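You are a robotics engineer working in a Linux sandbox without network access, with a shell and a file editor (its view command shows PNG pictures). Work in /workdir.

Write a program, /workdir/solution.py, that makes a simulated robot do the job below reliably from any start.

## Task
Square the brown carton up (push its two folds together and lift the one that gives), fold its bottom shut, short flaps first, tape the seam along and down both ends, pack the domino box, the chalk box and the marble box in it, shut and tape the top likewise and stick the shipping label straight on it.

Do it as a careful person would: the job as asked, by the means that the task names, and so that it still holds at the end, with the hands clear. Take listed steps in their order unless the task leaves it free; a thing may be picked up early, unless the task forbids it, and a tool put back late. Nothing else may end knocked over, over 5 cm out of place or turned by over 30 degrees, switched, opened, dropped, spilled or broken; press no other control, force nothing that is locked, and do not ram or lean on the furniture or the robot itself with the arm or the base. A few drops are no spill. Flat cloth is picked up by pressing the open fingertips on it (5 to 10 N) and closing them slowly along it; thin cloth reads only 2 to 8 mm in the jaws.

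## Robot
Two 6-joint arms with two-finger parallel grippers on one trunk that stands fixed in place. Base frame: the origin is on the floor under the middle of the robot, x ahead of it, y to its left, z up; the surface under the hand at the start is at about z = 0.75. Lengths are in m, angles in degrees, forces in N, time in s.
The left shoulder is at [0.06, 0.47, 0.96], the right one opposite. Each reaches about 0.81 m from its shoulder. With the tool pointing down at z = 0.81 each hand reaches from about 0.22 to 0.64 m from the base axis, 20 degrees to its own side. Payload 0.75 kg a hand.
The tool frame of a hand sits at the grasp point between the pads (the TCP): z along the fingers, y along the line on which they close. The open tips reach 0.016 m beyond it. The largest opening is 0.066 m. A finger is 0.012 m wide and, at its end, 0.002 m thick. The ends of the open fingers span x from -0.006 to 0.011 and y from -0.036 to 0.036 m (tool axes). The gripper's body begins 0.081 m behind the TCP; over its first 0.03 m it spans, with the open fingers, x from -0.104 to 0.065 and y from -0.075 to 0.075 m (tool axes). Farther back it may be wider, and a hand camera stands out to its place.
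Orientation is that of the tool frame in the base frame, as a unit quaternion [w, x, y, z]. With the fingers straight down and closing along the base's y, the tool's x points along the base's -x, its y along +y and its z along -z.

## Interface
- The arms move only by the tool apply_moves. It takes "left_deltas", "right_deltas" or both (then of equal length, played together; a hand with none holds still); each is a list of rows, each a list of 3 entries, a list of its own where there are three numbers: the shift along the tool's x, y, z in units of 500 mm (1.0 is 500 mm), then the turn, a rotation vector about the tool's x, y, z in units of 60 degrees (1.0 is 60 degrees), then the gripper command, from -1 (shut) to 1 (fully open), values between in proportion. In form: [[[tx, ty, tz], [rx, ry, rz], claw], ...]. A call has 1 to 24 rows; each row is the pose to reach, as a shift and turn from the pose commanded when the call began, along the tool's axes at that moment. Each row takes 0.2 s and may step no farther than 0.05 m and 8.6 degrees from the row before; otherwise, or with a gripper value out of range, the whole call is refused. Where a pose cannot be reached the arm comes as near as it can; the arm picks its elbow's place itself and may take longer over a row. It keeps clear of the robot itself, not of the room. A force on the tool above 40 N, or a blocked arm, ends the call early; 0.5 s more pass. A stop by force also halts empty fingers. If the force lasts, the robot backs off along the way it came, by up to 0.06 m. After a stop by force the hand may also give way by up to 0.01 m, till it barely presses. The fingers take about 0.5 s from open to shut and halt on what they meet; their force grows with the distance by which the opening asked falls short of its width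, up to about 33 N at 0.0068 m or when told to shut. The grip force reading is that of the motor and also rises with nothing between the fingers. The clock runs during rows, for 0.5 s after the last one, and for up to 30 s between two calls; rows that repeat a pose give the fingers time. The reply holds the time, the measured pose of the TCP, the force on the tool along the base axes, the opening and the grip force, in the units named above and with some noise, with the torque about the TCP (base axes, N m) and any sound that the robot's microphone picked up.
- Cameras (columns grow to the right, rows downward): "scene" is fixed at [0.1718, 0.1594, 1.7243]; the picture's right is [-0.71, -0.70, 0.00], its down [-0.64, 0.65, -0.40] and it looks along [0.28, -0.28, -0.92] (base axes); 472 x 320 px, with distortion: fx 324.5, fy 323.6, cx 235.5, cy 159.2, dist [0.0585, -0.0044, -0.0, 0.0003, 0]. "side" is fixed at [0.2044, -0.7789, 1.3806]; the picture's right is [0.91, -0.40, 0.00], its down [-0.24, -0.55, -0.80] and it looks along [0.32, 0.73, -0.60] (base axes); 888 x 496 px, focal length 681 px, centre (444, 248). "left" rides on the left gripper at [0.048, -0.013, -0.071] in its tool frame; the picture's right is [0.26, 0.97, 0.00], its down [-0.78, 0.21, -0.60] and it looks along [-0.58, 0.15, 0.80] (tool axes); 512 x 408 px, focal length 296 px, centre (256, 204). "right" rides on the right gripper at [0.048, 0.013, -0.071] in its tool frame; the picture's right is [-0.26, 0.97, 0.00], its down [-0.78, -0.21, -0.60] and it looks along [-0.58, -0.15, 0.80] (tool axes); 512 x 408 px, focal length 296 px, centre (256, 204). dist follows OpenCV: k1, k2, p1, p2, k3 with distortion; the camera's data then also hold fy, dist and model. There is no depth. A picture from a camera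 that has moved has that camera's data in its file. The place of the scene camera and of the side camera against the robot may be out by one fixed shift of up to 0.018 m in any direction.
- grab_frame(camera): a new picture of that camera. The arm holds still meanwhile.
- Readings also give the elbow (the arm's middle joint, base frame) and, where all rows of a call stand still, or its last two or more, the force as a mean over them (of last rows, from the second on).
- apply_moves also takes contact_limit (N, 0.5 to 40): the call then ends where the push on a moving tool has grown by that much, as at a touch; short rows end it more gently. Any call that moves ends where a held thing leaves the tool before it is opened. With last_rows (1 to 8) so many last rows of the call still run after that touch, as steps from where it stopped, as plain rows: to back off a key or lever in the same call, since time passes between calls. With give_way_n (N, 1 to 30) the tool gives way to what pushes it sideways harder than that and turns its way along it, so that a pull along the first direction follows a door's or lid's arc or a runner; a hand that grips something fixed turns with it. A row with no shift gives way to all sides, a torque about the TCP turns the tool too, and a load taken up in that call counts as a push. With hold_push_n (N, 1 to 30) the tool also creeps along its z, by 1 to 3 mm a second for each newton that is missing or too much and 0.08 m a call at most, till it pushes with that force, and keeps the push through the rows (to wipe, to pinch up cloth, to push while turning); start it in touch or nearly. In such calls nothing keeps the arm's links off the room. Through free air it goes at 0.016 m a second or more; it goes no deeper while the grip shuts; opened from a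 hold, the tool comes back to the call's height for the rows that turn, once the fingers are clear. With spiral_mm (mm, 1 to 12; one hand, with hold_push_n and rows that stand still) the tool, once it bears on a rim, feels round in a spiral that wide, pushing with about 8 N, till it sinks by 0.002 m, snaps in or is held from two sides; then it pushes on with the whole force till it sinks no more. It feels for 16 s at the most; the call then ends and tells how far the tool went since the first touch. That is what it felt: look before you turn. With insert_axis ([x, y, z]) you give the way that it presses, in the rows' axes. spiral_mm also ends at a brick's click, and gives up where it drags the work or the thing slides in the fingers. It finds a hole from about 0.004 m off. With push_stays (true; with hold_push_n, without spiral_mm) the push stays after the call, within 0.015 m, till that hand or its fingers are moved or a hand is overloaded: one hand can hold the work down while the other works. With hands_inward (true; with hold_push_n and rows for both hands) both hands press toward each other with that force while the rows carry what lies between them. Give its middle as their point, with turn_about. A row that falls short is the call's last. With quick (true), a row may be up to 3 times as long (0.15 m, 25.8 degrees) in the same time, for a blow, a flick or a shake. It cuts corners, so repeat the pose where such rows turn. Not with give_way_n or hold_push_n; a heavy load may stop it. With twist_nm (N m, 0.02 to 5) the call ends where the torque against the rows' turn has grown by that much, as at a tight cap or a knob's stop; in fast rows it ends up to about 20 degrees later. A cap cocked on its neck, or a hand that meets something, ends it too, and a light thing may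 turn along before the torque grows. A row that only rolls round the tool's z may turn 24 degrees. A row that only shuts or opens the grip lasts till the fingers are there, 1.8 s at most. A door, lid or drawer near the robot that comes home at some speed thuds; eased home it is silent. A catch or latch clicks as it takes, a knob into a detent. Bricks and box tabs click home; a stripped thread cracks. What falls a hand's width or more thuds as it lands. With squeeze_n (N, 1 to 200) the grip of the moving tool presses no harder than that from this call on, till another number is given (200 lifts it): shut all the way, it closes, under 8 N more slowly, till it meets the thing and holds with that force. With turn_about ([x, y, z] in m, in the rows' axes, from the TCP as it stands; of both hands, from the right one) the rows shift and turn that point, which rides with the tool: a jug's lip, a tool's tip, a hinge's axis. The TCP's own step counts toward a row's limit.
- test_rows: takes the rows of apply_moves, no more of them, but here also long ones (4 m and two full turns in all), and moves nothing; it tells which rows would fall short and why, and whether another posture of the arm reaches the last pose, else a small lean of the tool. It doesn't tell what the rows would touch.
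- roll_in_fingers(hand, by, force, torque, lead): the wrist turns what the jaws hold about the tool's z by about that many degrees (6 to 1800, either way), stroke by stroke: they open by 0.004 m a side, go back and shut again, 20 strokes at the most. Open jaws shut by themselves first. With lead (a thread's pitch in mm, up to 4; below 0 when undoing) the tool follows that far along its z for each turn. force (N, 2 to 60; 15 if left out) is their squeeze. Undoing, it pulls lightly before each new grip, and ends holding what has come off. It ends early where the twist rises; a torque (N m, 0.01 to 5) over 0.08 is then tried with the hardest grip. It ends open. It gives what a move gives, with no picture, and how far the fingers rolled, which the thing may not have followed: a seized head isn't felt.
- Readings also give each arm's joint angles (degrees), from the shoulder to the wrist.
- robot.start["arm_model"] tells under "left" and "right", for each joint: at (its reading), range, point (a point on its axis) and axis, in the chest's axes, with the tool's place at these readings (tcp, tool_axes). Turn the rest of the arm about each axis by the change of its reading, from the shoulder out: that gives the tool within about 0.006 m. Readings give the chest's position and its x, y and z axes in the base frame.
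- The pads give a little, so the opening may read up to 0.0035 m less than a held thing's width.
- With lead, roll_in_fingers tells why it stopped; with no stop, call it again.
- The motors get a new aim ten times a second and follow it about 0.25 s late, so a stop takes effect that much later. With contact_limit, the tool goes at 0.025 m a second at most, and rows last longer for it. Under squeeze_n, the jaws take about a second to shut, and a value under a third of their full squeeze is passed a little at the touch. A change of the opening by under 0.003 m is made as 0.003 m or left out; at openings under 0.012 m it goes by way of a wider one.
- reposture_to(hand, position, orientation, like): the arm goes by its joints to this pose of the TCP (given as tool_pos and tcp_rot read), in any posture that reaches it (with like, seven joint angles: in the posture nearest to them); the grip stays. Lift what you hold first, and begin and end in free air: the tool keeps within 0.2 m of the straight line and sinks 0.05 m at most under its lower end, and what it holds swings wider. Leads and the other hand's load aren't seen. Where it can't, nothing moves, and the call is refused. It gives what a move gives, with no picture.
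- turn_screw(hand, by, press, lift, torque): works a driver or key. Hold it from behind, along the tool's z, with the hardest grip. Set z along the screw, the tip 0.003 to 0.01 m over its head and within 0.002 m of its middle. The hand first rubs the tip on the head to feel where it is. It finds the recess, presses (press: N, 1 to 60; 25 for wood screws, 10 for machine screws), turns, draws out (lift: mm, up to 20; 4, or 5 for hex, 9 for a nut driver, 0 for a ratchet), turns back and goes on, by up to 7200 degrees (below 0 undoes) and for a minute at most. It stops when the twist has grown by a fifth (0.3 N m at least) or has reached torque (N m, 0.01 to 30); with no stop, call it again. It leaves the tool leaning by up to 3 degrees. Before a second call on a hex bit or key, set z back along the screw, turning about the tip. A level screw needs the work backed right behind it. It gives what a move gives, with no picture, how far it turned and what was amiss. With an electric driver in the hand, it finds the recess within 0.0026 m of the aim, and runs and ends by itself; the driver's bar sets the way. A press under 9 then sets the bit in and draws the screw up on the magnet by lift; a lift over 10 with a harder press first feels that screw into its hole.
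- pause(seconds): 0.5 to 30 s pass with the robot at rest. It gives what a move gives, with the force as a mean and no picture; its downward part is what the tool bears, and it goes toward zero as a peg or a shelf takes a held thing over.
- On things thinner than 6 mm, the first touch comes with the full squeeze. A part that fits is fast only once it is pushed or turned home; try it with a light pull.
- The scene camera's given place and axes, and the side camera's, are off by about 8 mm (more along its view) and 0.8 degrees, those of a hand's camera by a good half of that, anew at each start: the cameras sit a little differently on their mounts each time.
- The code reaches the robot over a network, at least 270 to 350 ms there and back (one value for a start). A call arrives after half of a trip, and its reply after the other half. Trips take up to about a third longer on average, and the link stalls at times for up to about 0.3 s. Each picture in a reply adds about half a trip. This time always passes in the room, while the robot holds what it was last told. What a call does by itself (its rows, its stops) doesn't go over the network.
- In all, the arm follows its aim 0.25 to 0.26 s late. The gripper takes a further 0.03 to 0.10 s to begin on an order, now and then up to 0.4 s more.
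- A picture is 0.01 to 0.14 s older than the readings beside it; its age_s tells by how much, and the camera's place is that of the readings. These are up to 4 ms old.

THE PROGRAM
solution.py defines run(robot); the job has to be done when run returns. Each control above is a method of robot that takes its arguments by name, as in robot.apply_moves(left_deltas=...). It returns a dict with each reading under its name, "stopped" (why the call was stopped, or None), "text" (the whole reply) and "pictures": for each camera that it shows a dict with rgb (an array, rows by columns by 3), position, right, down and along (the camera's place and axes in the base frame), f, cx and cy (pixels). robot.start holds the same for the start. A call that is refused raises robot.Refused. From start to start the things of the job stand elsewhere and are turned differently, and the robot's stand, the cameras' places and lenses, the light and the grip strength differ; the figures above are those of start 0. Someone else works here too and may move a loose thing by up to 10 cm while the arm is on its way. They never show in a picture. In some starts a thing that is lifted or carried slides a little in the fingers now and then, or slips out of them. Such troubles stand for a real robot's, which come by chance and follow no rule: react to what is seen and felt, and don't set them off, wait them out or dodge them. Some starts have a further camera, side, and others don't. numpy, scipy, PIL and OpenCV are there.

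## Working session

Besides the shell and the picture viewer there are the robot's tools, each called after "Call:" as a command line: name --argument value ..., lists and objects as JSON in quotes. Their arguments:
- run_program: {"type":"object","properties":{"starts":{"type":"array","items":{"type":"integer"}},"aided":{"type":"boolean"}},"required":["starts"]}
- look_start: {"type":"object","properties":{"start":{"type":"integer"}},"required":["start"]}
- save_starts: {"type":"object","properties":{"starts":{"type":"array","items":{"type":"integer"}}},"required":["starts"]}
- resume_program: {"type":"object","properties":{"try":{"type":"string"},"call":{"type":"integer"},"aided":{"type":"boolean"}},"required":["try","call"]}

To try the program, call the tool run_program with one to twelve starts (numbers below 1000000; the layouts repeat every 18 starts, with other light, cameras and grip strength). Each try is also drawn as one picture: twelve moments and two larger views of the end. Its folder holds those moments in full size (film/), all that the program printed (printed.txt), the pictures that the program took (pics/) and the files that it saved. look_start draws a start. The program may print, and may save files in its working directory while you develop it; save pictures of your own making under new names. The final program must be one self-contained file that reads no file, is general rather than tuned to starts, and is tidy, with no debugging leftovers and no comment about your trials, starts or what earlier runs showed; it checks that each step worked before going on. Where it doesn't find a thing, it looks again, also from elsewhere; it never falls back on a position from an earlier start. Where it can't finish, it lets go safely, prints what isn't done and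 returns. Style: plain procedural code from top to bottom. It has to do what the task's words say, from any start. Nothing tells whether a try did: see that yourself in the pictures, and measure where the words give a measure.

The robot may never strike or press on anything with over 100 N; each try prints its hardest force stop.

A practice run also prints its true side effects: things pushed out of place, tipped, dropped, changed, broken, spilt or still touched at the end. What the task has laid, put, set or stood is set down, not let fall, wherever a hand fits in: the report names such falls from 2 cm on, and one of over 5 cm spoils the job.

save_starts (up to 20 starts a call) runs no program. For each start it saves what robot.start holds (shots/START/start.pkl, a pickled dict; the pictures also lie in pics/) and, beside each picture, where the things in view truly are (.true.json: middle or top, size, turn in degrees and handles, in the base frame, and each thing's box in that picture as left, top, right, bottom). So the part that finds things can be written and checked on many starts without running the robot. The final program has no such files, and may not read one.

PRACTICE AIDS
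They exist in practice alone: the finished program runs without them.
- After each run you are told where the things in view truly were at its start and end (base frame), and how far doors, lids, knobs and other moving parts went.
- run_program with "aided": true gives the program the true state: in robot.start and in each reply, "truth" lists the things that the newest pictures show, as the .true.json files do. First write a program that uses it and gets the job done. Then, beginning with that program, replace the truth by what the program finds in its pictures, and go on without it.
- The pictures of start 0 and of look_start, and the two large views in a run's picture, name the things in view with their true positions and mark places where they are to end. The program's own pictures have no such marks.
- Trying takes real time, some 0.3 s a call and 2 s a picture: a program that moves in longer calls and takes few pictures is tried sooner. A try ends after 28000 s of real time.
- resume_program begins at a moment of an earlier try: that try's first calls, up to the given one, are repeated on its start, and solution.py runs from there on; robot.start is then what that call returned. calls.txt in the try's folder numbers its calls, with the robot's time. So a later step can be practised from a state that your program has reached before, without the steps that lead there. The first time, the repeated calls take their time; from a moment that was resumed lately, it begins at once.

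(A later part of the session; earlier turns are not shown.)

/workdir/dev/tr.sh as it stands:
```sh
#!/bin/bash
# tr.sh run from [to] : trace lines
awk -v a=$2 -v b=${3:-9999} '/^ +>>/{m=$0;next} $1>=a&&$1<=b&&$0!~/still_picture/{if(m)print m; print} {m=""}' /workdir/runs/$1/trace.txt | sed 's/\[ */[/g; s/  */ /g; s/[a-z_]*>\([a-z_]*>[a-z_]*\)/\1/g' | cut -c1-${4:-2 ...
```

```bash
cd /workdir; bash dev/tr.sh 070_start2 116 176 270 | sed 's/up\[0 -90 0\] //; s/ lbo=90 rbo=90//'
```

```text
116 t=257 fold_long_flaps>lift_off R [460 -147 992] e[-1 1 -3] F[-9 -6 -4] g0.0 | C[379 -158 876] y-24.6 th88 babo=90 ft=2
117 t=263 fold_long_flap>approach>travel R [405 -238 1062] e[2 0 1] F[6 0 -1] g0.0 | C[379 -158 876] y-24.6 th88 babo=90 ft=2
118 t=264 fold_long_flap>set_on R [402 -237 1032] e[-1 0 2] F[0 0 3] g0.0 | C[379 -158 876] y-24.6 th88 babo=90 ft=2
119 t=265 fold_long_flap>set_on R [403 -237 1024] e[0 0 2] F[2 1 3] g0.0 | C[379 -158 876] y-24.6 th88 babo=90 ft=2
120 t=267 fold_long_flap>set_on R [402 -237 1022] e[0 1 0] F[2 0 9] g0.0 | C[379 -158 876] y-24.6 th88 babo=90 ft=2
121 t=272 fold_long_flap>sweep R [434 -164 949] e[3 -1 -3] F[3 0 8] g0.0 | C[377 -162 876] y-24.6 th88 babo=90 bat=-3 fbo=82
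122 t=275 fold_long_flaps>lift_off L [358 -105 996] e[0 0 0] F[0 1 -3] g0.0 | C[378 -161 876] y-24.7 th88 babo=90 bat=-2 fbo=82 ft=5
123 t=277 press>approach>travel L [321 -126 995] e[-1 0 -1] F[3 -12 0] g43.7 | C[378 -161 876] y-24.7 th88 babo=90 bat=-2 fbo=82 ft=5
124 t=278 press>set_on L [321 -126 960] e[-1 0 0] F[0 -2 3] g43.7 | C[378 -161 876] y-24.7 th88 babo=90 bat=-2 fbo=82
125 t=279 press>set_on L [321 -127 958] e[-1 -1 7] F[1 -3 7] g43.7 | C[378 -159 876] y-24.7 th88 babo=90 fbo=82
126 t=281 press>set_on L [321 -126 951] e[-1 0 -1] F[2 -7 22] g43.7 | C[379 -157 876] y-24.6 th88 babo=90 fbo=90
127 t=283 fold_long_flaps>lift_off R [430 -162 996] e[-1 1 0] F[-1 1 -5] g0.0 | C[379 -157 876] y-24.6 th88 babo=90 fbo=90 ft=2
129 t=290 reach_for>travel R [442 -407 961] e[57 158 77] F[0 1 4] g50.0 | C[380 -157 876] y-24.7 th88 babo=90 fbo=90
130 t=293 reach_for>travel R [385 -566 886] e[0 -1 2] F[2 -1 4] g50.0 | C[380 -157 876] y-24.7 th88 babo=90 fbo=90
133 t=296 take_gun R [384 -565 885] e[0 -1 0] F[-2 0 2] g50.0 | C[380 -157 876] y-24.7 th88 babo=90 fbo=90
134 t=299 take_gun R [385 -563 787] e[1 1 2] F[1 -1 3] g50.0 | C[380 -157 876] y-24.7 th88 babo=90 fbo=90 G piv-0 inp0 tool[179 34 2] carton[-325 -305 -91]
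135 t=300 take_gun>set_grip R [386 -564 787] e[1 0 2] F[1 0 12] g21.8 | C[380 -157 876] y-24.6 th88 babo=90 fbo=90 G piv0 inp1 tool[178 33 3] carton[-325 -306 -91]
136 t=305 take_gun R [430 -543 893] e[0 0 -3] F[-2 2 -2] g21.8 | C[380 -157 876] y-24.7 th88 babo=90 fbo=90 G piv0 inp1 tool[181 42 -1] carton[-329 -332 -108]
137 t=307 take_gun R [413 -537 1012] e[1 0 3] F[5 -3 -9] g21.8 | C[380 -157 876] y-24.7 th88 babo=90 fbo=90 G piv0 inp1 tool[180 41 0] carton[-332 -331 43]
138 t=312 take_gun R [504 -426 1105] e[-44 44 -105] F[1 0 -8] g21.8 | C[380 -157 876] y-24.7 th88 babo=90 fbo=90 G piv1 inp0 tool[185 29 1] carton[-160 -57 332]
139 t=316 take_gun R [549 -469 1213] e[0 1 2] F[2 0 -8] g21.8 | C[380 -157 876] y-24.7 th88 babo=90 fbo=90 G piv1 inp-0 tool[190 34 0] carton[-213 -216 154]
140 t=318 take_gun>reposture | C[380 -157 876] y-24.7 th88 babo=90 fbo=90 G piv1 inp-0 tool[189 34 -2] carton[-304 -177 253]
141 t=321 take_gun R [509 -342 1256] e[0 0 2] F[7 0 -1] g21.8 | C[380 -157 876] y-24.7 th88 babo=90 fbo=90 G piv1 inp0 tool[190 39 0] carton[-146 -95 193]
143 t=323 lay_tape R [591 -233 1194] e[-1 -1 3] F[-9 0 -7] g21.8 | C[380 -157 876] y-24.7 th88 babo=90 fbo=90 G piv1 inp0 tool[190 40 3] carton[-152 11 137]
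144 t=326 lay_tape R [592 -231 1057] e[1 1 2] F[1 0 0] g21.8 | C[380 -157 876] y-24.7 th88 babo=90 fbo=90 G piv1 inp0 tool[191 42 2] carton[-138 14 6]
145 t=328 lay_tape R [579 -227 1057] e[-2 0 2] F[13 -2 -6] g22.7 | C[380 -157 876] y-24.7 th88 babo=90 fbo=90 G piv1 inp-5 tool[195 23 3] carton[-128 12 4]
146 t=331 lay_tape R [578 -223 1111] e[-3 4 3] F[2 -1 -7] g23.0 | C[380 -157 876] y-24.7 th88 babo=90 fbo=90 G piv1 inp-6 tool[196 20 3] carton[-122 15 59]
147 t=332 lay_tape R [573 -219 1126] e[-4 6 0] F[1 0 -9] g21.8 | C[380 -157 876] y-24.7 th88 babo=90 fbo=90 G piv2 inp0 tool[193 41 4] carton[-96 16 83]
148 t=335 lay_tape R [545 -212 1126] e[2 0 0] F[10 2 -4] g21.8 | C[380 -157 876] y-24.7 th88 babo=90 fbo=90 G piv2 inp1 tool[192 43 3] carton[-92 14 71]
149 t=337 lay_tape R [533 -207 1126] e[2 0 -1] F[8 1 1] g21.8 | C[380 -157 876] y-24.7 th88 babo=90 fbo=90 G piv1 inp0 tool[192 42 3] carton[-96 13 65]
 > ['heard: rip, rip, rip, rip'] [[69, 35, 70, -16, 31, 22], [29, -8, 125, -62, -46, 32]]
150 t=342 lay_tape R [386 -150 1132] e[1 -1 -2] F[6 2 3] g21.8 | C[380 -156 876] y-24.7 th88 babo=90 fbo=90 G piv1 inp0 tool[188 42 0] carton[-30 7 65]
151 t=345 lay_tape>lift_off L [326 -63 1001] e[0 -1 0] F[3 -9 0] g43.7 | C[380 -156 876] y-24.7 th88 babo=90 fbo=90 G piv1 inp0 tool[188 43 2] carton[-28 8 65]
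152 t=348 press>approach>travel L [413 -90 994] e[0 1 -1] F[-9 9 -1] g0.0 | C[380 -156 876] y-24.7 th88 babo=90 fbo=90 G piv1 inp0 tool[188 43 2] carton[-28 8 65]
153 t=349 press>set_on L [413 -90 959] e[0 2 2] F[2 -1 2] g0.0 | C[380 -156 876] y-24.7 th88 babo=90 fbo=90 G piv1 inp0 tool[188 43 2] carton[-28 8 65]
154 t=350 press>set_on L [414 -90 951] e[0 2 2] F[3 -2 3] g0.0 | C[380 -156 876] y-24.7 th88 babo=90 fbo=90 G piv1 inp-0 tool[189 41 3] carton[-30 8 65]
155 t=352 press>set_on L [413 -90 951] e[0 2 1] F[-1 1 17] g0.0 | C[380 -156 876] y-24.7 th88 babo=90 fbo=90 G piv1 inp0 tool[188 43 2] carton[-27 7 65]
 > ['heard: rip, rip'] [[45, 48, 53, 57, 57, -81], [63, -17, 140, -10, -32, -35]]
156 t=357 lay_tape R [237 -90 1099] e[2 -2 -4] F[4 4 4] g22.0 | C[380 -156 876] y-24.7 th88 babo=90 fbo=90 G piv1 inp-3 tool[187 30 -1] carton[52 3 65]
 > ['heard: rip, rip'] [[45, 48, 53, 57, 57, -81], [84, -13, 141, 25, -40, -73]]
157 t=360 lay_tape R [161 -60 1074] e[1 -2 -6] F[0 -5 2] g22.1 | C[380 -156 876] y-24.7 th88 babo=90 fbo=90 G piv1 inp-3 tool[187 28 1] carton[106 5 64]
158 t=362 lay_tape R [146 -51 1085] e[0 1 4] F[0 -6 -4] g21.8 | C[380 -156 876] y-24.7 th88 babo=90 fbo=90 G piv0 inp0 tool[185 39 -1] carton[130 9 69]
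159 t=364 lay_tape R [147 -52 1063] e[0 1 5] F[1 0 1] g21.8 | C[380 -156 876] y-24.7 th88 babo=90 fbo=90 G piv0 inp-0 tool[185 38 -1] carton[126 9 49]
 > ['heard: rip'] [[46, 48, 53, 57, 57, -81], [85, -9, 142, 25, -46, -77]]
160 t=365 lay_tape R [156 -55 1061] e[3 0 2] F[-5 5 -4] g23.8 | C[380 -156 876] y-24.7 th88 babo=90 fbo=90 G piv0 inp9 tool[179 68 -2] carton[126 7 35]
 > ['heard: rip'] [[45, 48, 53, 58, 57, -81], [85, 0, 145, 21, -58, -72]]
161 t=368 lay_tape R [156 -56 1016] e[3 -1 3] F[-4 3 2] g23.9 | C[380 -156 876] y-24.7 th88 babo=90 fbo=90 G piv1 inp10 tool[177 72 -1] carton[127 8 -12]
162 t=370 lay_tape R [172 -61 1023] e[5 0 -2] F[-2 8 -10] g24.1 | C[380 -156 876] y-24.7 th88 babo=90 fbo=90 G piv1 inp11 tool[177 73 -3] carton[127 6 -16]
 > ['heard: snap'] [[45, 48, 53, 58, 57, -81], [78, -6, 145, 13, -50, -58]]
163 t=372 lay_tape R [183 -66 1038] e[0 0 1] F[-5 7 -8] g24.1 | C[380 -156 876] y-24.7 th88 babo=90 fbo=90 G piv-0 inp10 tool[178 73 -4] carton[129 6 -10]
164 t=375 lay_tape R [187 -67 1061] e[-1 2 0] F[-1 2 -11] g22.7 | C[380 -156 876] y-24.7 th88 babo=90 fbo=90 G piv1 inp5 tool[187 58 -1] carton[167 10 -6]
165 t=377 lay_tape>lift_off L [451 3 1050] e[1 1 0] F[0 -1 -3] g0.0 | C[380 -156 876] y-24.7 th88 babo=90 fbo=90 G piv1 inp5 tool[187 57 1] carton[166 12 -4]
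166 t=379 lay_tape R [223 -79 1184] e[2 3 -2] F[1 2 -9] g22.1 | C[380 -156 876] y-24.7 th88 babo=90 fbo=90 G piv1 inp3 tool[190 50 2] carton[138 12 115]
167 t=383 park>travel L [280 367 1006] e[2 -1 0] F[6 -3 1] g0.0 | C[380 -156 876] y-24.6 th88 babo=90 fbo=90 G piv1 inp3 tool[190 50 1] carton[137 12 117]
168 t=388 put_gun_back R [546 -470 1324] e[-2 0 3] F[-7 0 -9] g21.8 | G piv1 inp1 tool[193 39 -1] carton[-298 -175 257]
169 t=390 put_gun_back>reposture | C[380 -156 876] y-24.7 th88 fbo=90 rbo=90 G piv1 inp1 tool[197 37 0] carton[-209 -215 140]
170 t=396 put_gun_back R [484 -395 1103] e[16 -19 -21] F[6 1 -3] g21.8 | C[380 -156 876] y-24.7 th88 babo=90 fbo=90 G piv4 inp0 tool[188 32 9] carton[-254 -114 391]
171 t=398 put_gun_back R [469 -376 1126] e[1 0 2] F[6 1 -4] g21.8 | C[380 -156 876] y-24.7 th88 babo=90 fbo=90 G piv3 inp-0 tool[187 35 8] carton[-335 -213 325]
172 t=401 put_gun_back R [413 -536 1012] e[1 1 3] F[-4 4 -4] g21.8 | C[380 -156 876] y-24.7 th88 babo=90 fbo=90 G piv4 inp0 tool[188 39 10] carton[-340 -321 44]
173 t=403 put_gun_back R [431 -543 898] e[1 0 2] F[-4 4 0] g21.8 | C[380 -156 876] y-24.7 th88 babo=90 fbo=90 G piv3 inp1 tool[188 41 7] carton[-341 -323 -99]
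174 t=407 put_gun_back R [386 -562 787] e[2 2 2] F[3 2 2] g21.8 | C[380 -156 876] y-24.7 th88 fbo=90 rbo=90 G piv0 inp-1 tool[186 28 3] carton[-328 -296 -92]
175 t=409 put_gun_back>set_grip R [386 -565 787] e[2 -1 2] F[1 1 0] g49.7 | C[380 -156 876] y-24.7 th88 fbo=90 rbo=90 G piv0 inp-1 tool[186 25 3] carton[-328 -296 -91]
176 t=410 put_gun_back R [385 -564 883] e[0 0 -1] F[0 0 -4] g49.7 | C[380 -156 876] y-24.6 th88 fbo=90
```

View /workdir/runs/070_start2/film.png

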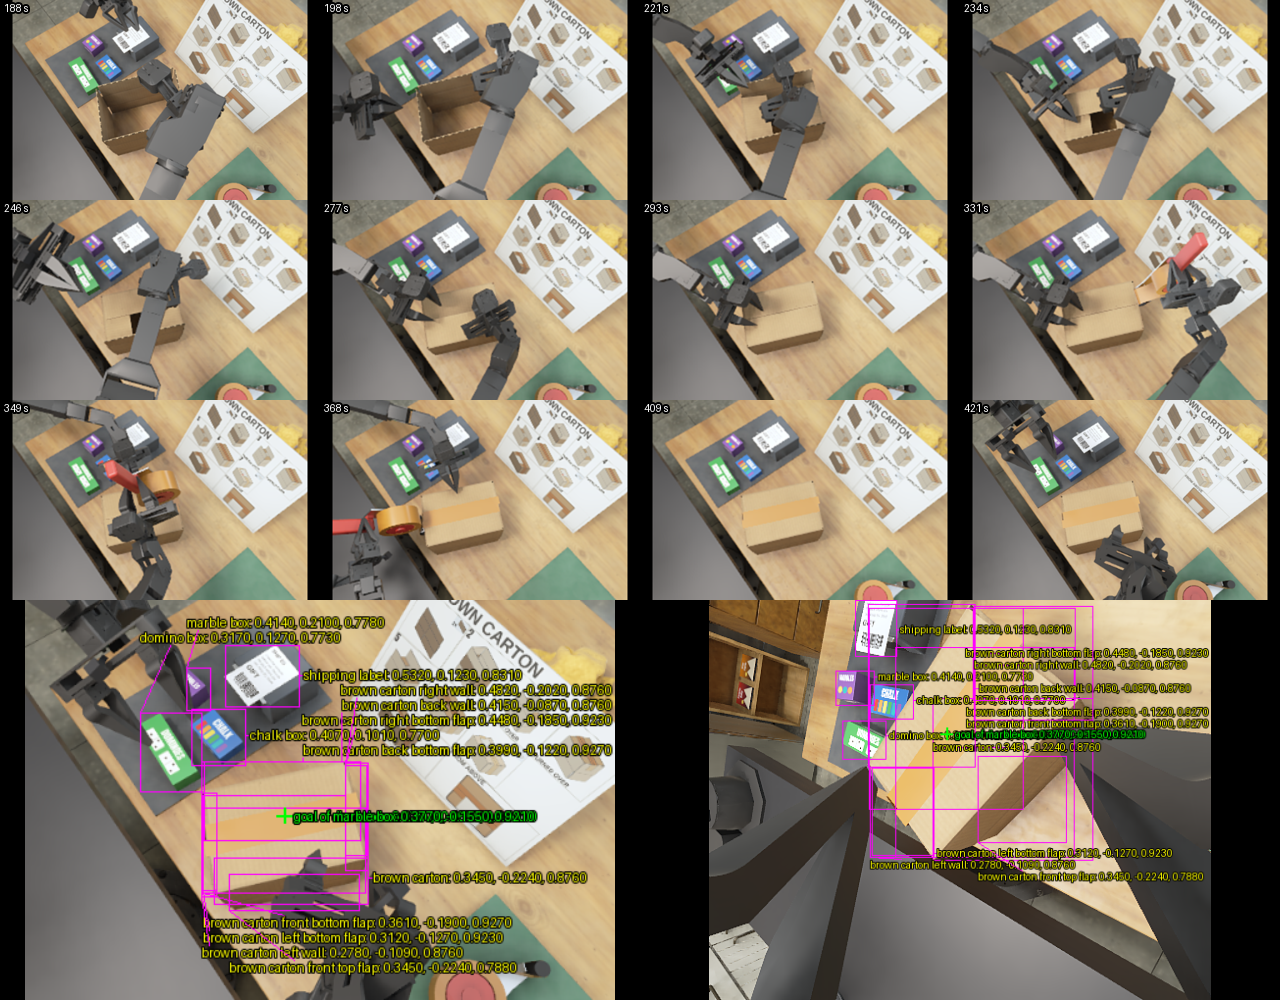

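```bash
cd /workdir && ls && ls src dev && wc -l src/*.py
```

```text
__pycache__
dev
pics
runs
shots
solution.py
src
start0
v
dev:
all.txt
ba1.py
ba2.py
ba3.py
crop.py
dbg.py
dbg_old.py
design.py
dry.py
e1.py
e10.py
e11.py
e12.py
e13.py
e14.py
e15.py
e16.py
e17.py
e18.py
e19.py
e2.py
e20.py
e21.py
e22.py
e23.py
e24.py
e25.py
e26.py
e27.py
e28.py
e29.py
e3.py
e30.py
e31.py
e32.py
e33.py
e34.py
e35.py
e36.py
e37.py
e38.py
e39.py
e4.py
e40.py
e41.py
e42.py
e43.py
e44.py
e45.py
e46.py
e47.py
e48.py
e49.py
e5.py
e50.py
e6.py
e7.py
e8.py
e9.py
kin.py
lay.py
lib0.py
mk.sh
mocks.py
mont.py
mosaic0.py
t.py
tr.sh
u.py
vis0.py

src:
a_base.py
b_calib.py
c_room.py
d_vision.py
e_things.py
f_look.py
g_square.py
h_turn.py
i_fold.py
j_tape.py
  373 src/a_base.py
  163 src/b_calib.py
  177 src/c_room.py
  202 src/d_vision.py
   97 src/e_things.py
  141 src/f_look.py
  131 src/g_square.py
   74 src/h_turn.py
  150 src/i_fold.py
  117 src/j_tape.py
 1625 total
```

```bash
cd /workdir && cat src/a_base.py src/b_calib.py
```

```text
from itertools import groupby, product

import cv2
import numpy as np
from scipy.sparse.csgraph import dijkstra
from scipy.spatial.distance import cdist
from scipy.spatial.transform import Rotation

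HANDS = ('left', 'right')
X, Y, Z = np.eye(3)
S = {}          # what is known: the robot, its last readings, its calibration, the things


class Failed(Exception):
    """A step of the job that could not be done."""


def check(condition, complaint):
    if not condition:
        raise Failed(complaint)


# ---------------------------------------------------------------- geometry

def sind(a):
    return np.sin(np.radians(a))


def cosd(a):
    return np.cos(np.radians(a))


def norm(v):
    return float(np.linalg.norm(v))


def unit(v):
    return np.asarray(v, float) / norm(v)


def ramp(x, a, b):
    """Goes from 0 at a to 1 at b."""
    return np.clip((x - a) / (b - a), 0, 1)


def wrap(a, period=360):
    return (a + period / 2) % period - period / 2


def heading(a):
    return np.array([cosd(a), sind(a), 0.0])


def yaw_of(v):
    return float(np.degrees(np.arctan2(v[1], v[0])))


def turn(degrees):
    """Rotation matrix of a rotation vector in degrees."""
    return cv2.Rodrigues(np.radians(np.array(degrees, float)))[0]


def turn_of(R):
    return np.degrees(Rotation.from_matrix(R).as_rotvec())


def axes_zy(z, y):
    """Tool axes with the fingers along z, closing as near along y as can be."""
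    z = unit(z)
    y = unit(y - z * np.dot(y, z))
    return np.column_stack([np.cross(y, z), y, z])


def axes_zx(z, x):
    z = unit(z)
    x = unit(x - z * np.dot(x, z))
    return np.column_stack([x, np.cross(z, x), z])


def placed(point, R, offset):
    """The tool pose that brings the tool's point `offset` to `point`."""
    return point - R @ np.asarray(offset, float), R


def shifted(target, by):
    """A pose with its grip, shifted and without any push."""
    return (target[0] + by, *target[1:3])


def backed(target, far, width=0.04):
    """A pose drawn back along the fingers, with these open."""
    return target[0] - target[1][:, 2] * far, target[1], claw(width)


# ---------------------------------------------------------------- the arms

LIMITS = np.array([[-175, 175], [-104, 70], [2, 178], [-175, 175], [-105, 126], [-175, 175]], float)
STIFFNESS = np.array([3.7, 3.7, 3.7, 0.9, 1.7, 0.18])      # N m for a degree
UPPER, FORE, HAND, BEND = 0.30594, 0.3, 0.1997, 11.31
SIDE = {'left': -1, 'right': 1}
OTHER = {'left': 'right', 'right': 'left'}
TIP = 0.016


def about_z(a):
    c, s = cosd(a), sind(a)
    return np.array([[c, -s, 0], [s, c, 0], [0, 0, 1.0]])


def about_y(a):
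    c, s = cosd(a), sind(a)
    return np.array([[c, 0, s], [0, 1.0, 0], [-s, 0, c]])


def shoulder(hand):
    return np.array([0.06, -SIDE[hand] * 0.47, 0.96])


def links(hand, q):
    """Elbow, wrist, TCP and tool axes at the joint angles q."""
    s = SIDE[hand]
    A = about_z(s * q[0])
    B = A @ about_y(q[1] + q[2])
    R = B @ about_z(s * q[3]) @ about_y(q[4]) @ about_z(s * q[5])
    elbow = shoulder(hand) + A @ about_y(q[1] + BEND)[:, 2] * UPPER
    wrist = elbow + B[:, 2] * FORE
    return elbow, wrist, wrist + R[:, 2] * HAND, R


def forward(hand, q):
    return links(hand, q)[2:]


def inverse(hand, p, R, near=None, margin=0.0):
    """Joint angles for a tool pose, in the posture nearest to `near`; None if there are none."""
    s = SIDE[hand]
    d = p - R[:, 2] * HAND - shoulder(hand)
    reach = norm(d)
    if not 0.1 < reach < UPPER + FORE - 0.002 - margin * 0.002:
        return None
    azimuth = yaw_of(d)
    down = np.degrees(np.arccos(d[2] / reach))
    q2 = down - BEND - np.degrees(np.arccos((UPPER ** 2 + reach ** 2 - FORE ** 2) / (2 * UPPER * reach)))
    pitch = down + np.degrees(np.arccos((FORE ** 2 + reach ** 2 - UPPER ** 2) / (2 * FORE * reach)))
    W = (about_z(azimuth) @ about_y(pitch)).T @ R
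    found = []
    for f in (1, -1):
        q = np.array([s * azimuth, q2, pitch - q2, s * yaw_of(f * W[:, 2]),
                      f * np.degrees(np.arccos(np.clip(W[2, 2], -1, 1))), s * yaw_of([-f * W[2, 0], f * W[2, 1]])])
        if (q >= LIMITS[:, 0] + margin).all() and (q <= LIMITS[:, 1] - margin).all():
            found.append(q)
    near = np.array([30, 0, 90, 0, 90, 0]) if near is None else near
    return min(found, key=lambda q: np.abs(q - near).sum()) if found else None


def read_pose(hand):
    w, x, y, z = S['read'][hand + '_tcp_rot']
    return np.array(S['read'][hand + '_tool_pos']), Rotation.from_quat([x, y, z, w]).as_matrix()


def read_joints(hand):
    coarse = np.delete(S['read'][hand + '_joint angles'], 2)
    fine = inverse(hand, *read_pose(hand), near=coarse)
    return coarse if fine is None or np.abs(fine - coarse).max() > 0.5 else fine


def joints(hand):
    """The true joint angles: the readings plus their calibrated offsets."""
    return read_joints(hand) + S[hand]['offset']


def pose(hand):
    return forward(hand, joints(hand))


def aim(hand):
    """What the hand was last told: position, axes, grip and push."""
    return (*forward(hand, S[hand]['aim']), S[hand]['grip'], S[hand]['push'])


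def gap(hand):
    return S['read'][hand + '_finger_gap']


def claw(width):
    return float(np.clip(2 * width / 0.066 - 1, -1, 1))


def call(name, **arguments):
    reply = getattr(S['robot'], name)(**arguments)
    if 'time' in reply:
        S['read'] = reply
        S['snapped'] |= 'snap' in reply['text']
    return reply


def trailing(hand, q, way):
    """How far the soft joints stay behind their command when they move in the senses `way`."""
    elbow, wrist, tcp, _ = links(hand, q)
    out = heading(SIDE[hand] * q[0])
    load = 9.81 * np.dot(0.85 * elbow + 0.99 * wrist + 0.36 * tcp - 2.2 * shoulder(hand), out)
    friction = np.array([0.17, 0.1 + 0.16 * load, 0.32, 0.23, 0.29, 0.23]) * S[hand]['friction']
    return friction * way + np.array([0, -0.06 - 0.17 * load, -0.5, 0.05, 0.12, 0])


def yielding(hand, q, forces):
    """How far the soft joints give way where the hand exerts forces: a list of (force, its point in tool axes)."""
    elbow, wrist, tcp, R = links(hand, q)
    s = SIDE[hand]
    across, fore = about_z(s * q[0])[:, 1], unit(wrist - elbow)
    axes = np.array([s * Z, across, across, s * fore, turn(fore * s * q[3]) @ across, s * R[:, 2]])
    origins = np.array([shoulder(hand), shoulder(hand), elbow, wrist, wrist, wrist])
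    return sum((axes * np.cross(tcp + R @ point - origins, force)).sum(1) for force, point in forces) / STIFFNESS


def reposture(hand, q, command):
    """Have the robot take an arm to the joint angles q, at which its tool reads as `command`."""
    call('reposture_to', hand=hand, position=command[0].tolist(), like=np.insert(q - S[hand]['offset'], 2, 0).tolist(),
         orientation=np.roll(Rotation.from_matrix(command[1]).as_quat(), 1).tolist())
    S[hand].update(command=command, aim=q, way=np.zeros(6), push=np.zeros(3))


def sync(hand):
    """Command the pose where the arm stands, so that the commanded pose is known exactly."""
    try:
        reposture(hand, joints(hand), read_pose(hand))
    except S['robot'].Refused:
        S[hand].update(command=read_pose(hand), aim=joints(hand), way=np.zeros(6), push=np.zeros(3))


def rows_of(hand, commands):
    p0, R0 = S[hand]['command']
    return [[(R0.T @ (p - p0) / 0.5).tolist(), (turn_of(R0.T @ R) / 60).tolist(), float(g)] for p, R, g in commands]


def empty(hand):
    """Note that a hand holds nothing and pushes with its fingertips."""
    S[hand].update(point=np.array([0, 0, TIP]), weight=(np.zeros(3), np.zeros(3)), load=None)


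def play(tracks, **options):
    """Run lists of (true joint angles, grip, push) for one or both arms. False if the robot stopped early."""
    commands = {hand: [] for hand in tracks}
    last = {hand: S[hand]['command'] for hand in tracks}
    for hand in tracks:
        S[hand]['aim'] = joints(hand)
    for k in range(max(len(track) for track in tracks.values())):
        goal, parts = {}, 1
        for hand, track in tracks.items():
            q, grip, push = track[min(k, len(track) - 1)]
            arm = S[hand]
            arm['way'] = np.clip(arm['way'] + (q - arm['aim']) / 0.25, -1, 1)
            arm.update(aim=q, grip=grip, push=push)
            given = yielding(hand, q, [(push, arm['point']), arm['weight']])
            p, R = forward(hand, q - arm['offset'] + trailing(hand, q, arm['way']) + given)
            goal[hand] = p, turn_of(last[hand][1].T @ R)
            parts = max(parts, int(norm(p - last[hand][0]) / 0.049) + 1, int(norm(goal[hand][1]) / 8.4) + 1)
        for hand, (p, spin) in goal.items():
            p0, R0 = last[hand]
            commands[hand] += [(p0 + (p - p0) * i / parts, R0 @ turn(spin * i / parts), S[hand]['grip'])
                               for i in range(1, parts + 1)]
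            last[hand] = commands[hand][-1][:2]
    for k in range(0, len(commands[hand]), 24):
        reply = call('apply_moves', **{h + '_deltas': rows_of(h, c[k:k + 24]) for h, c in commands.items()}, **options)
        for hand in tracks:
            S[hand]['command'] = commands[hand][k:k + 24][-1][:2]
        if reply['stopped'] or 'out of reach' in reply['text']:
            pressing = {h: [(S[h]['aim'], S[h]['grip'], S[h]['push'])] for h in HANDS if h not in tracks and S[h]['push'].any()}
            for hand in HANDS:
                sync(hand)
            if pressing:
                play(pressing)
            return False
    return True


def track_of(hand, poses):
    """Joint angles, grip and push along a list of (position, axes[, grip[, push]])."""
    q, grip, track = S[hand]['aim'], S[hand]['grip'], []
    for target in poses:
        q, before = inverse(hand, target[0], target[1], near=q), q
        if q is None or (track and np.abs(q - before).max() > 60):
            raise Failed(f'the {hand} hand cannot reach {np.round(target[0], 3)}')
        grip = target[2] if len(target) > 2 else grip
        track.append((q, grip, target[3] if len(target) > 3 else np.zeros(3)))
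    return track


def follow(hold=0, left=None, right=None, **options):
    """Move along lists of poses, one for each row."""
    lists = {hand: poses for hand, poses in zip(HANDS, (left, right)) if poses}
    return play({hand: track_of(hand, poses + poses[-1:] * hold) for hand, poses in lists.items()}, **options)


def between(a, b, count):
    """Poses from a to b. The grip is b's from the first; a push grows or fades on the way."""
    spin = turn_of(a[1].T @ b[1])
    pushes = [end[3] if len(end) > 3 else np.zeros(3) for end in (a, b)]
    return [(a[0] + (b[0] - a[0]) * f, a[1] @ turn(spin * f), *b[2:3],
             *([pushes[0] + (pushes[1] - pushes[0]) * f] if len(b) > 2 else [])) for f in np.arange(1, count + 1) / count]


def rows_needed(a, b, step):
    return int(max(norm(b[0] - a[0]) / step, norm(turn_of(a[1].T @ b[1])) / min(7, step * 250))) + 1


def move(left=None, right=None, step=0.035, **options):
    """Move one or both tools in a straight line to (position, axes[, grip])."""
    goals = {hand: goal for hand, goal in zip(HANDS, (left, right)) if goal is not None}
    count = max(rows_needed(aim(hand), goal, step) for hand, goal in goals.items())
    return follow(**{hand: between(aim(hand), goal, count) for hand, goal in goals.items()}, **options)


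def shift(hand, by, push=None, **options):
    p, R, grip, _ = aim(hand)
    return move(**{hand: (p + by, R, grip, np.zeros(3) if push is None else push)}, **options)


def sweep(poses_at, a, b, step, **options):
    """Move along the poses that a function gives by hand, for values from a to b."""
    poses = [poses_at(value) for value in np.linspace(a, b, int(abs(b - a) / step + 0.99) + 1)[1:]]
    return follow(**{hand: [both[hand] for both in poses] for hand in poses[0]}, **options)


def move_exactly(step=0.004, **goals):
    """Move to poses in free air and make up for what the arms fall short. Gives that extra way by hand."""
    extra = {hand: np.zeros(3) for hand in goals}
    for _ in range(3):
        move(**{hand: shifted(goal, extra[hand]) for hand, goal in goals.items()}, step=step, hold=1)
        misses = {hand: goal[0] - pose(hand)[0] for hand, goal in goals.items()}
        if max(map(norm, misses.values())) < 0.0012:
            break
        extra = {hand: np.clip(extra[hand] + 0.7 * misses[hand], -0.006, 0.006) for hand in goals}
    return extra


def set_grip(hand, grip, hold=2, **options):
    return play({hand: [(S[hand]['aim'], grip, S[hand]['push'])] * (1 + hold)}, **options)


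def joint_track(hand, way, grip, step):
    """Rows that lead by the joints through a list of joint angles."""
    track, grip = [], S[hand]['grip'] if grip is None else grip
    for a, b in zip([S[hand]['aim'], *way], way):
        poses = [forward(hand, q) for q in np.linspace(a, b, 11)]
        count = 10 * max(max(norm(m[0] - n[0]) / step, norm(turn_of(m[1].T @ n[1])) / (190 * step))
                         for m, n in zip(poses, poses[1:]))
        count = int(max(count, np.abs(b - a).max() / 12)) + 1
        track += [(q, grip, np.zeros(3)) for q in np.linspace(a, b, count + 1)[1:]]
    return track


def swing_joints(hand, way, grip=None, step=0.04):
    """Move by the joints through a list of joint angles. Rows cannot turn the wrist over, so the robot does that."""
    for flipped, part in groupby(way, lambda q: q[4] < 0):
        part = list(part)
        if flipped != (S[hand]['aim'][4] < 0):
            try:
                reposture(hand, part[0], forward(hand, part[0] - S[hand]['offset']))
            except S['robot'].Refused:
                return False
        if not play({hand: joint_track(hand, part, grip, step)}):
            return False
    return True


def carry(hand, poses):
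    """Move along poses with something in the hand, going on after a stop. False if it has been lost."""
    for _ in range(3):
        if follow(**{hand: poses}, hold=1) or gap(hand) < 0.001:
            break
        poses = poses[int(np.argmin([rows_needed(aim(hand), target, 0.004) for target in poses])):]
    return gap(hand) >= 0.001


# ---------------------------------------------------------------- cameras and their calibration

SURVEY = {
    'left': [[67, 0, 110, -21, 75, 52], [67, -5, 112, -21, 53, 111], [38, 30, 58, 7, 93, 89],
             [0, 19, 117, 78, 80, 24], [33, 6, 128, 97, 45, 23], [-9, 8, 131, 79, 69, -12],
             [38, 29, 65, 18, 89, -50], [18, 15, 82, 14, 88, -94], [72, 0, 109, -34, 90, -26]],
    'right': [[39, 21, 68, 5, 102, 79], [56, 8, 102, -24, 70, 96], [53, -16, 121, 26, 43, 61],
              [72, 6, 117, -42, 93, 9], [71, 8, 119, -56, 70, -5], [24, 19, 83, 14, 80, -82],
              [37, 34, 45, 3, 115, -58], [-2, 26, 107, 72, 85, -4], [-19, -6, 133, 56, 65, 3]]}


def begin(robot):
    S.update(robot=robot, read=robot.start, table=0.75, things={}, snapped=False)
    for hand in HANDS:
        p, R = read_pose(hand)
        shot = robot.start['pictures'][hand]
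        Rc = Rotation.from_matrix(np.column_stack([shot['right'], shot['down'], shot['along']])).as_matrix()
        S[hand] = dict(offset=np.zeros(6), friction=np.ones(6), grip=1.0,
                       mount=(R.T @ (shot['position'] - p), R.T @ Rc))
    for hand in HANDS:
        empty(hand)
        sync(hand)


def camera_pose(hand, q, mount):
    p, R = forward(hand, q)
    return p + R @ mount[0], R @ mount[1]


def picture(hand):
    """A picture from a hand, with its camera's calibrated place."""
    shot = call('grab_frame', camera=hand)['pictures'][hand]
    return situated(dict(rgb=np.asarray(shot['rgb'], np.uint8), f=shot['f'], c=np.array([shot['cx'], shot['cy']]) - 0.5,
                         hand=hand, q=read_joints(hand), other=read_joints(OTHER[hand]), gap=gap(hand)))


def situated(shot):
    """Add to a picture where its camera was and which parts of the robot stand in its view."""
    hand, other = shot['hand'], OTHER[shot['hand']]
    q = shot['q'] + S[hand]['offset']
    shot['p'], shot['R'] = camera_pose(hand, q, S[hand]['mount'])
    shot['tool'] = p, R = forward(hand, q)
    finger = np.vstack([FINGER, FINGER_ROOT]) + [0, shot['gap'] / 2, 0]
    elbow, wrist, p2, R2 = links(other, shot['other'] + S[other]['offset'])
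    ball = 0.05 * np.vstack([np.eye(3), -np.eye(3)])
    points = p2 + gripper_points(0.05) @ R2.T
    shot['masks'] = [p + finger @ R.T, p + finger * [1, -1, 1] @ R.T, points[:2 * len(FINGER)], points[2 * len(FINGER):],
                     np.vstack([wrist + ball, elbow + ball])]
    shot['masks'] += [at + S[h]['load'] @ axes.T for h, at, axes in ((hand, p, R), (other, p2, R2)) if S[h]['load'] is not None]
    return shot


def project(shot, points):
    local = (np.asarray(points, float) - shot['p']) @ shot['R']
    return shot['c'] + shot['f'] * local[..., :2] / np.maximum(local[..., 2:], 1e-3)


def rays(shot, pixels):
    flat = (np.asarray(pixels, float) - shot['c']) / shot['f']
    return np.concatenate([flat, np.ones(flat.shape[:-1] + (1,))], -1) @ shot['R'].T


def on_level(shot, pixels, z):
    d = rays(shot, pixels)
    return shot['p'] + d * ((z - shot['p'][2]) / np.minimum(d[..., 2], -1e-3))[..., None]


def feature_tracks(shots):
    """Spots of texture seen in three or more pictures: picture index, spot index, pixel, first guess of the spots."""
    sift = cv2.SIFT_create(2500, contrastThreshold=0.01)
    found = []
    for shot in shots:
        keys, words = sift.detectAndCompute(cv2.cvtColor(shot['rgb'], cv2.COLOR_RGB2GRAY), None)
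        pixels = np.array([key.pt for key in keys]) - 0.25
        spots = on_level(shot, pixels, 0.76)
        keep = (spots[:, 0] > 0.15) & (spots[:, 0] < 1.0) & (np.abs(spots[:, 1]) < 0.7)
        found.append((pixels[keep], words[keep], spots[keep]))
    group = {}
    for i, (pa, wa, sa) in enumerate(found):
        for j, (pb, wb, sb) in enumerate(found[:i]):
            pairs = np.array([(m[0].queryIdx, m[0].trainIdx) for m in cv2.BFMatcher().knnMatch(wa, wb, k=2)
                              if len(m) == 2 and m[0].distance < 0.78 * m[1].distance], int).reshape(-1, 2)
            a, b = pairs.T
            pairs = pairs[(np.linalg.norm(sa[a] - sb[b], axis=1) < 0.13) & (np.linalg.norm(pa[a] - pb[b], axis=1) > 4)]
            if len(pairs) < 12:
                continue
            _, good = cv2.findEssentialMat((pa[pairs[:, 0]] - shots[i]['c']) / shots[i]['f'],
                                           (pb[pairs[:, 1]] - shots[j]['c']) / shots[j]['f'],
                                           np.eye(3), cv2.RANSAC, 0.999, 1 / shots[i]['f'])
            if good is not None and (good > 0).sum() >= 12:
                for a, b in pairs[good.ravel() > 0]:
                    joined = group.get((i, a), {(i, a)}) | group.get((j, b), {(j, b)})
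                    group.update({member: joined for member in joined})
    tracks = sorted({tuple(sorted(t)) for t in group.values() if len(t) >= 3 and len({i for i, _ in t}) == len(t)})
    if len(tracks) < 60:
        raise Failed('too little texture on the table to calibrate the arms')
    return (np.array([i for t in tracks for i, _ in t]), np.array([n for n, t in enumerate(tracks) for _ in t]),
            np.array([found[i][0][k] for t in tracks for i, k in t]),
            np.array([np.median([found[i][2][k] for i, k in t], axis=0) for t in tracks]))


def corrected(hand, x):
    """Joint offsets and camera mount of one hand out of the vector of both hands' corrections."""
    x = x[:12] if hand == 'left' else x[12:]
    return x[:6], (S[hand]['mount'][0] + x[6:9] / 1000, S[hand]['mount'][1] @ turn(x[9:]))


def adjust(shots, tracks):
    """Bundle adjustment of the joint offsets, the camera mounts and the spots."""
    view, spot, pixels, first = tracks
    spread = np.array([2, 1, 1, 4, 2, 4, 5, 5, 5, 0.5, 0.5, 0.5] * 2)
    centre, focal = np.array([s['c'] for s in shots])[view], np.array([s['f'] for s in shots])[view, None]

    def misses(x, spots):
        fixes = {hand: corrected(hand, x) for hand in HANDS}
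        places = [camera_pose(s['hand'], s['q'] + fixes[s['hand']][0], fixes[s['hand']][1]) for s in shots]
        local = np.einsum('nij,ni->nj', np.array([R for _, R in places])[view],
                          spots[spot] - np.array([p for p, _ in places])[view])
        return centre + focal * local[:, :2] / local[:, 2:] - pixels

    x, spots = np.zeros(24), first.copy()
    for k in range(24):
        r = misses(x, spots)
        weight = 2 / np.sqrt(1 + (r ** 2).sum(1) / max(0.7, 30 * 0.75 ** k) ** 2)[:, None, None]
        Jx = np.stack([(misses(x + d, spots) - r) / 1e-4 for d in np.eye(24) * 1e-4], -1) * weight
        Js = np.stack([(misses(x, spots + d) - r) / 1e-6 for d in np.eye(3) * 1e-6], -1) * weight
        hold = 1 / (0.03 if k < 6 else 0.2) ** 2
        D, B, g = np.tile(np.eye(3) * hold, (len(spots), 1, 1)), np.zeros((len(spots), 3, 24)), (spots - first) * hold
        np.add.at(D, spot, np.einsum('nki,nkj->nij', Js, Js))
        np.add.at(B, spot, np.einsum('nki,nkj->nij', Js, Jx))
        np.add.at(g, spot, np.einsum('nki,nk->ni', Js, r * weight[..., 0]))
        D = np.linalg.inv(D)
        A = np.einsum('nki,nkj->ij', Jx, Jx) + np.diag(spread ** -2) - np.einsum('nki,nkj->ij', B, D @ B)
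        step = -np.linalg.solve(A, np.einsum('nki,nk->i', Jx, r * weight[..., 0]) + x / spread ** 2
                                - np.einsum('nki,nk->i', D @ B, g))
        x = x + step
        spots = spots - np.einsum('nij,nj->ni', D, g + B @ step)
    if np.median(np.linalg.norm(misses(x, spots), axis=1)) > 1.2:
        raise Failed('the pictures do not agree, so the arms are not calibrated')
    return x


def calibrate():
    """Look at the table from many sides and work out the true joint angles and camera places."""
    shots, lags = [], {hand: [] for hand in HANDS}
    for k in range(len(SURVEY['left'])):
        play({hand: joint_track(hand, [np.array(SURVEY[hand][k], float)], 1.0, 0.04) for hand in HANDS})
        call('pause', seconds=0.5)
        for hand in HANDS:
            arm = S[hand]
            lags[hand].append((trailing(hand, arm['aim'], arm['way']) - trailing(hand, arm['aim'], 0 * arm['way']),
                               arm['aim'] - joints(hand)))
            shots.append(picture(hand))
    x = adjust(shots, feature_tracks(shots))
    for hand in HANDS:
        arm = S[hand]
        given, short = np.moveaxis(np.array(lags[hand]), 1, 0)
        arm['friction'] = 1 + (given * short).sum(0) / ((given ** 2).sum(0) + 0.4)
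        arm['offset'], arm['mount'] = corrected(hand, x)
        arm['aim'] = arm['aim'] + arm['offset']
    return [situated(shot) for shot in shots]
```

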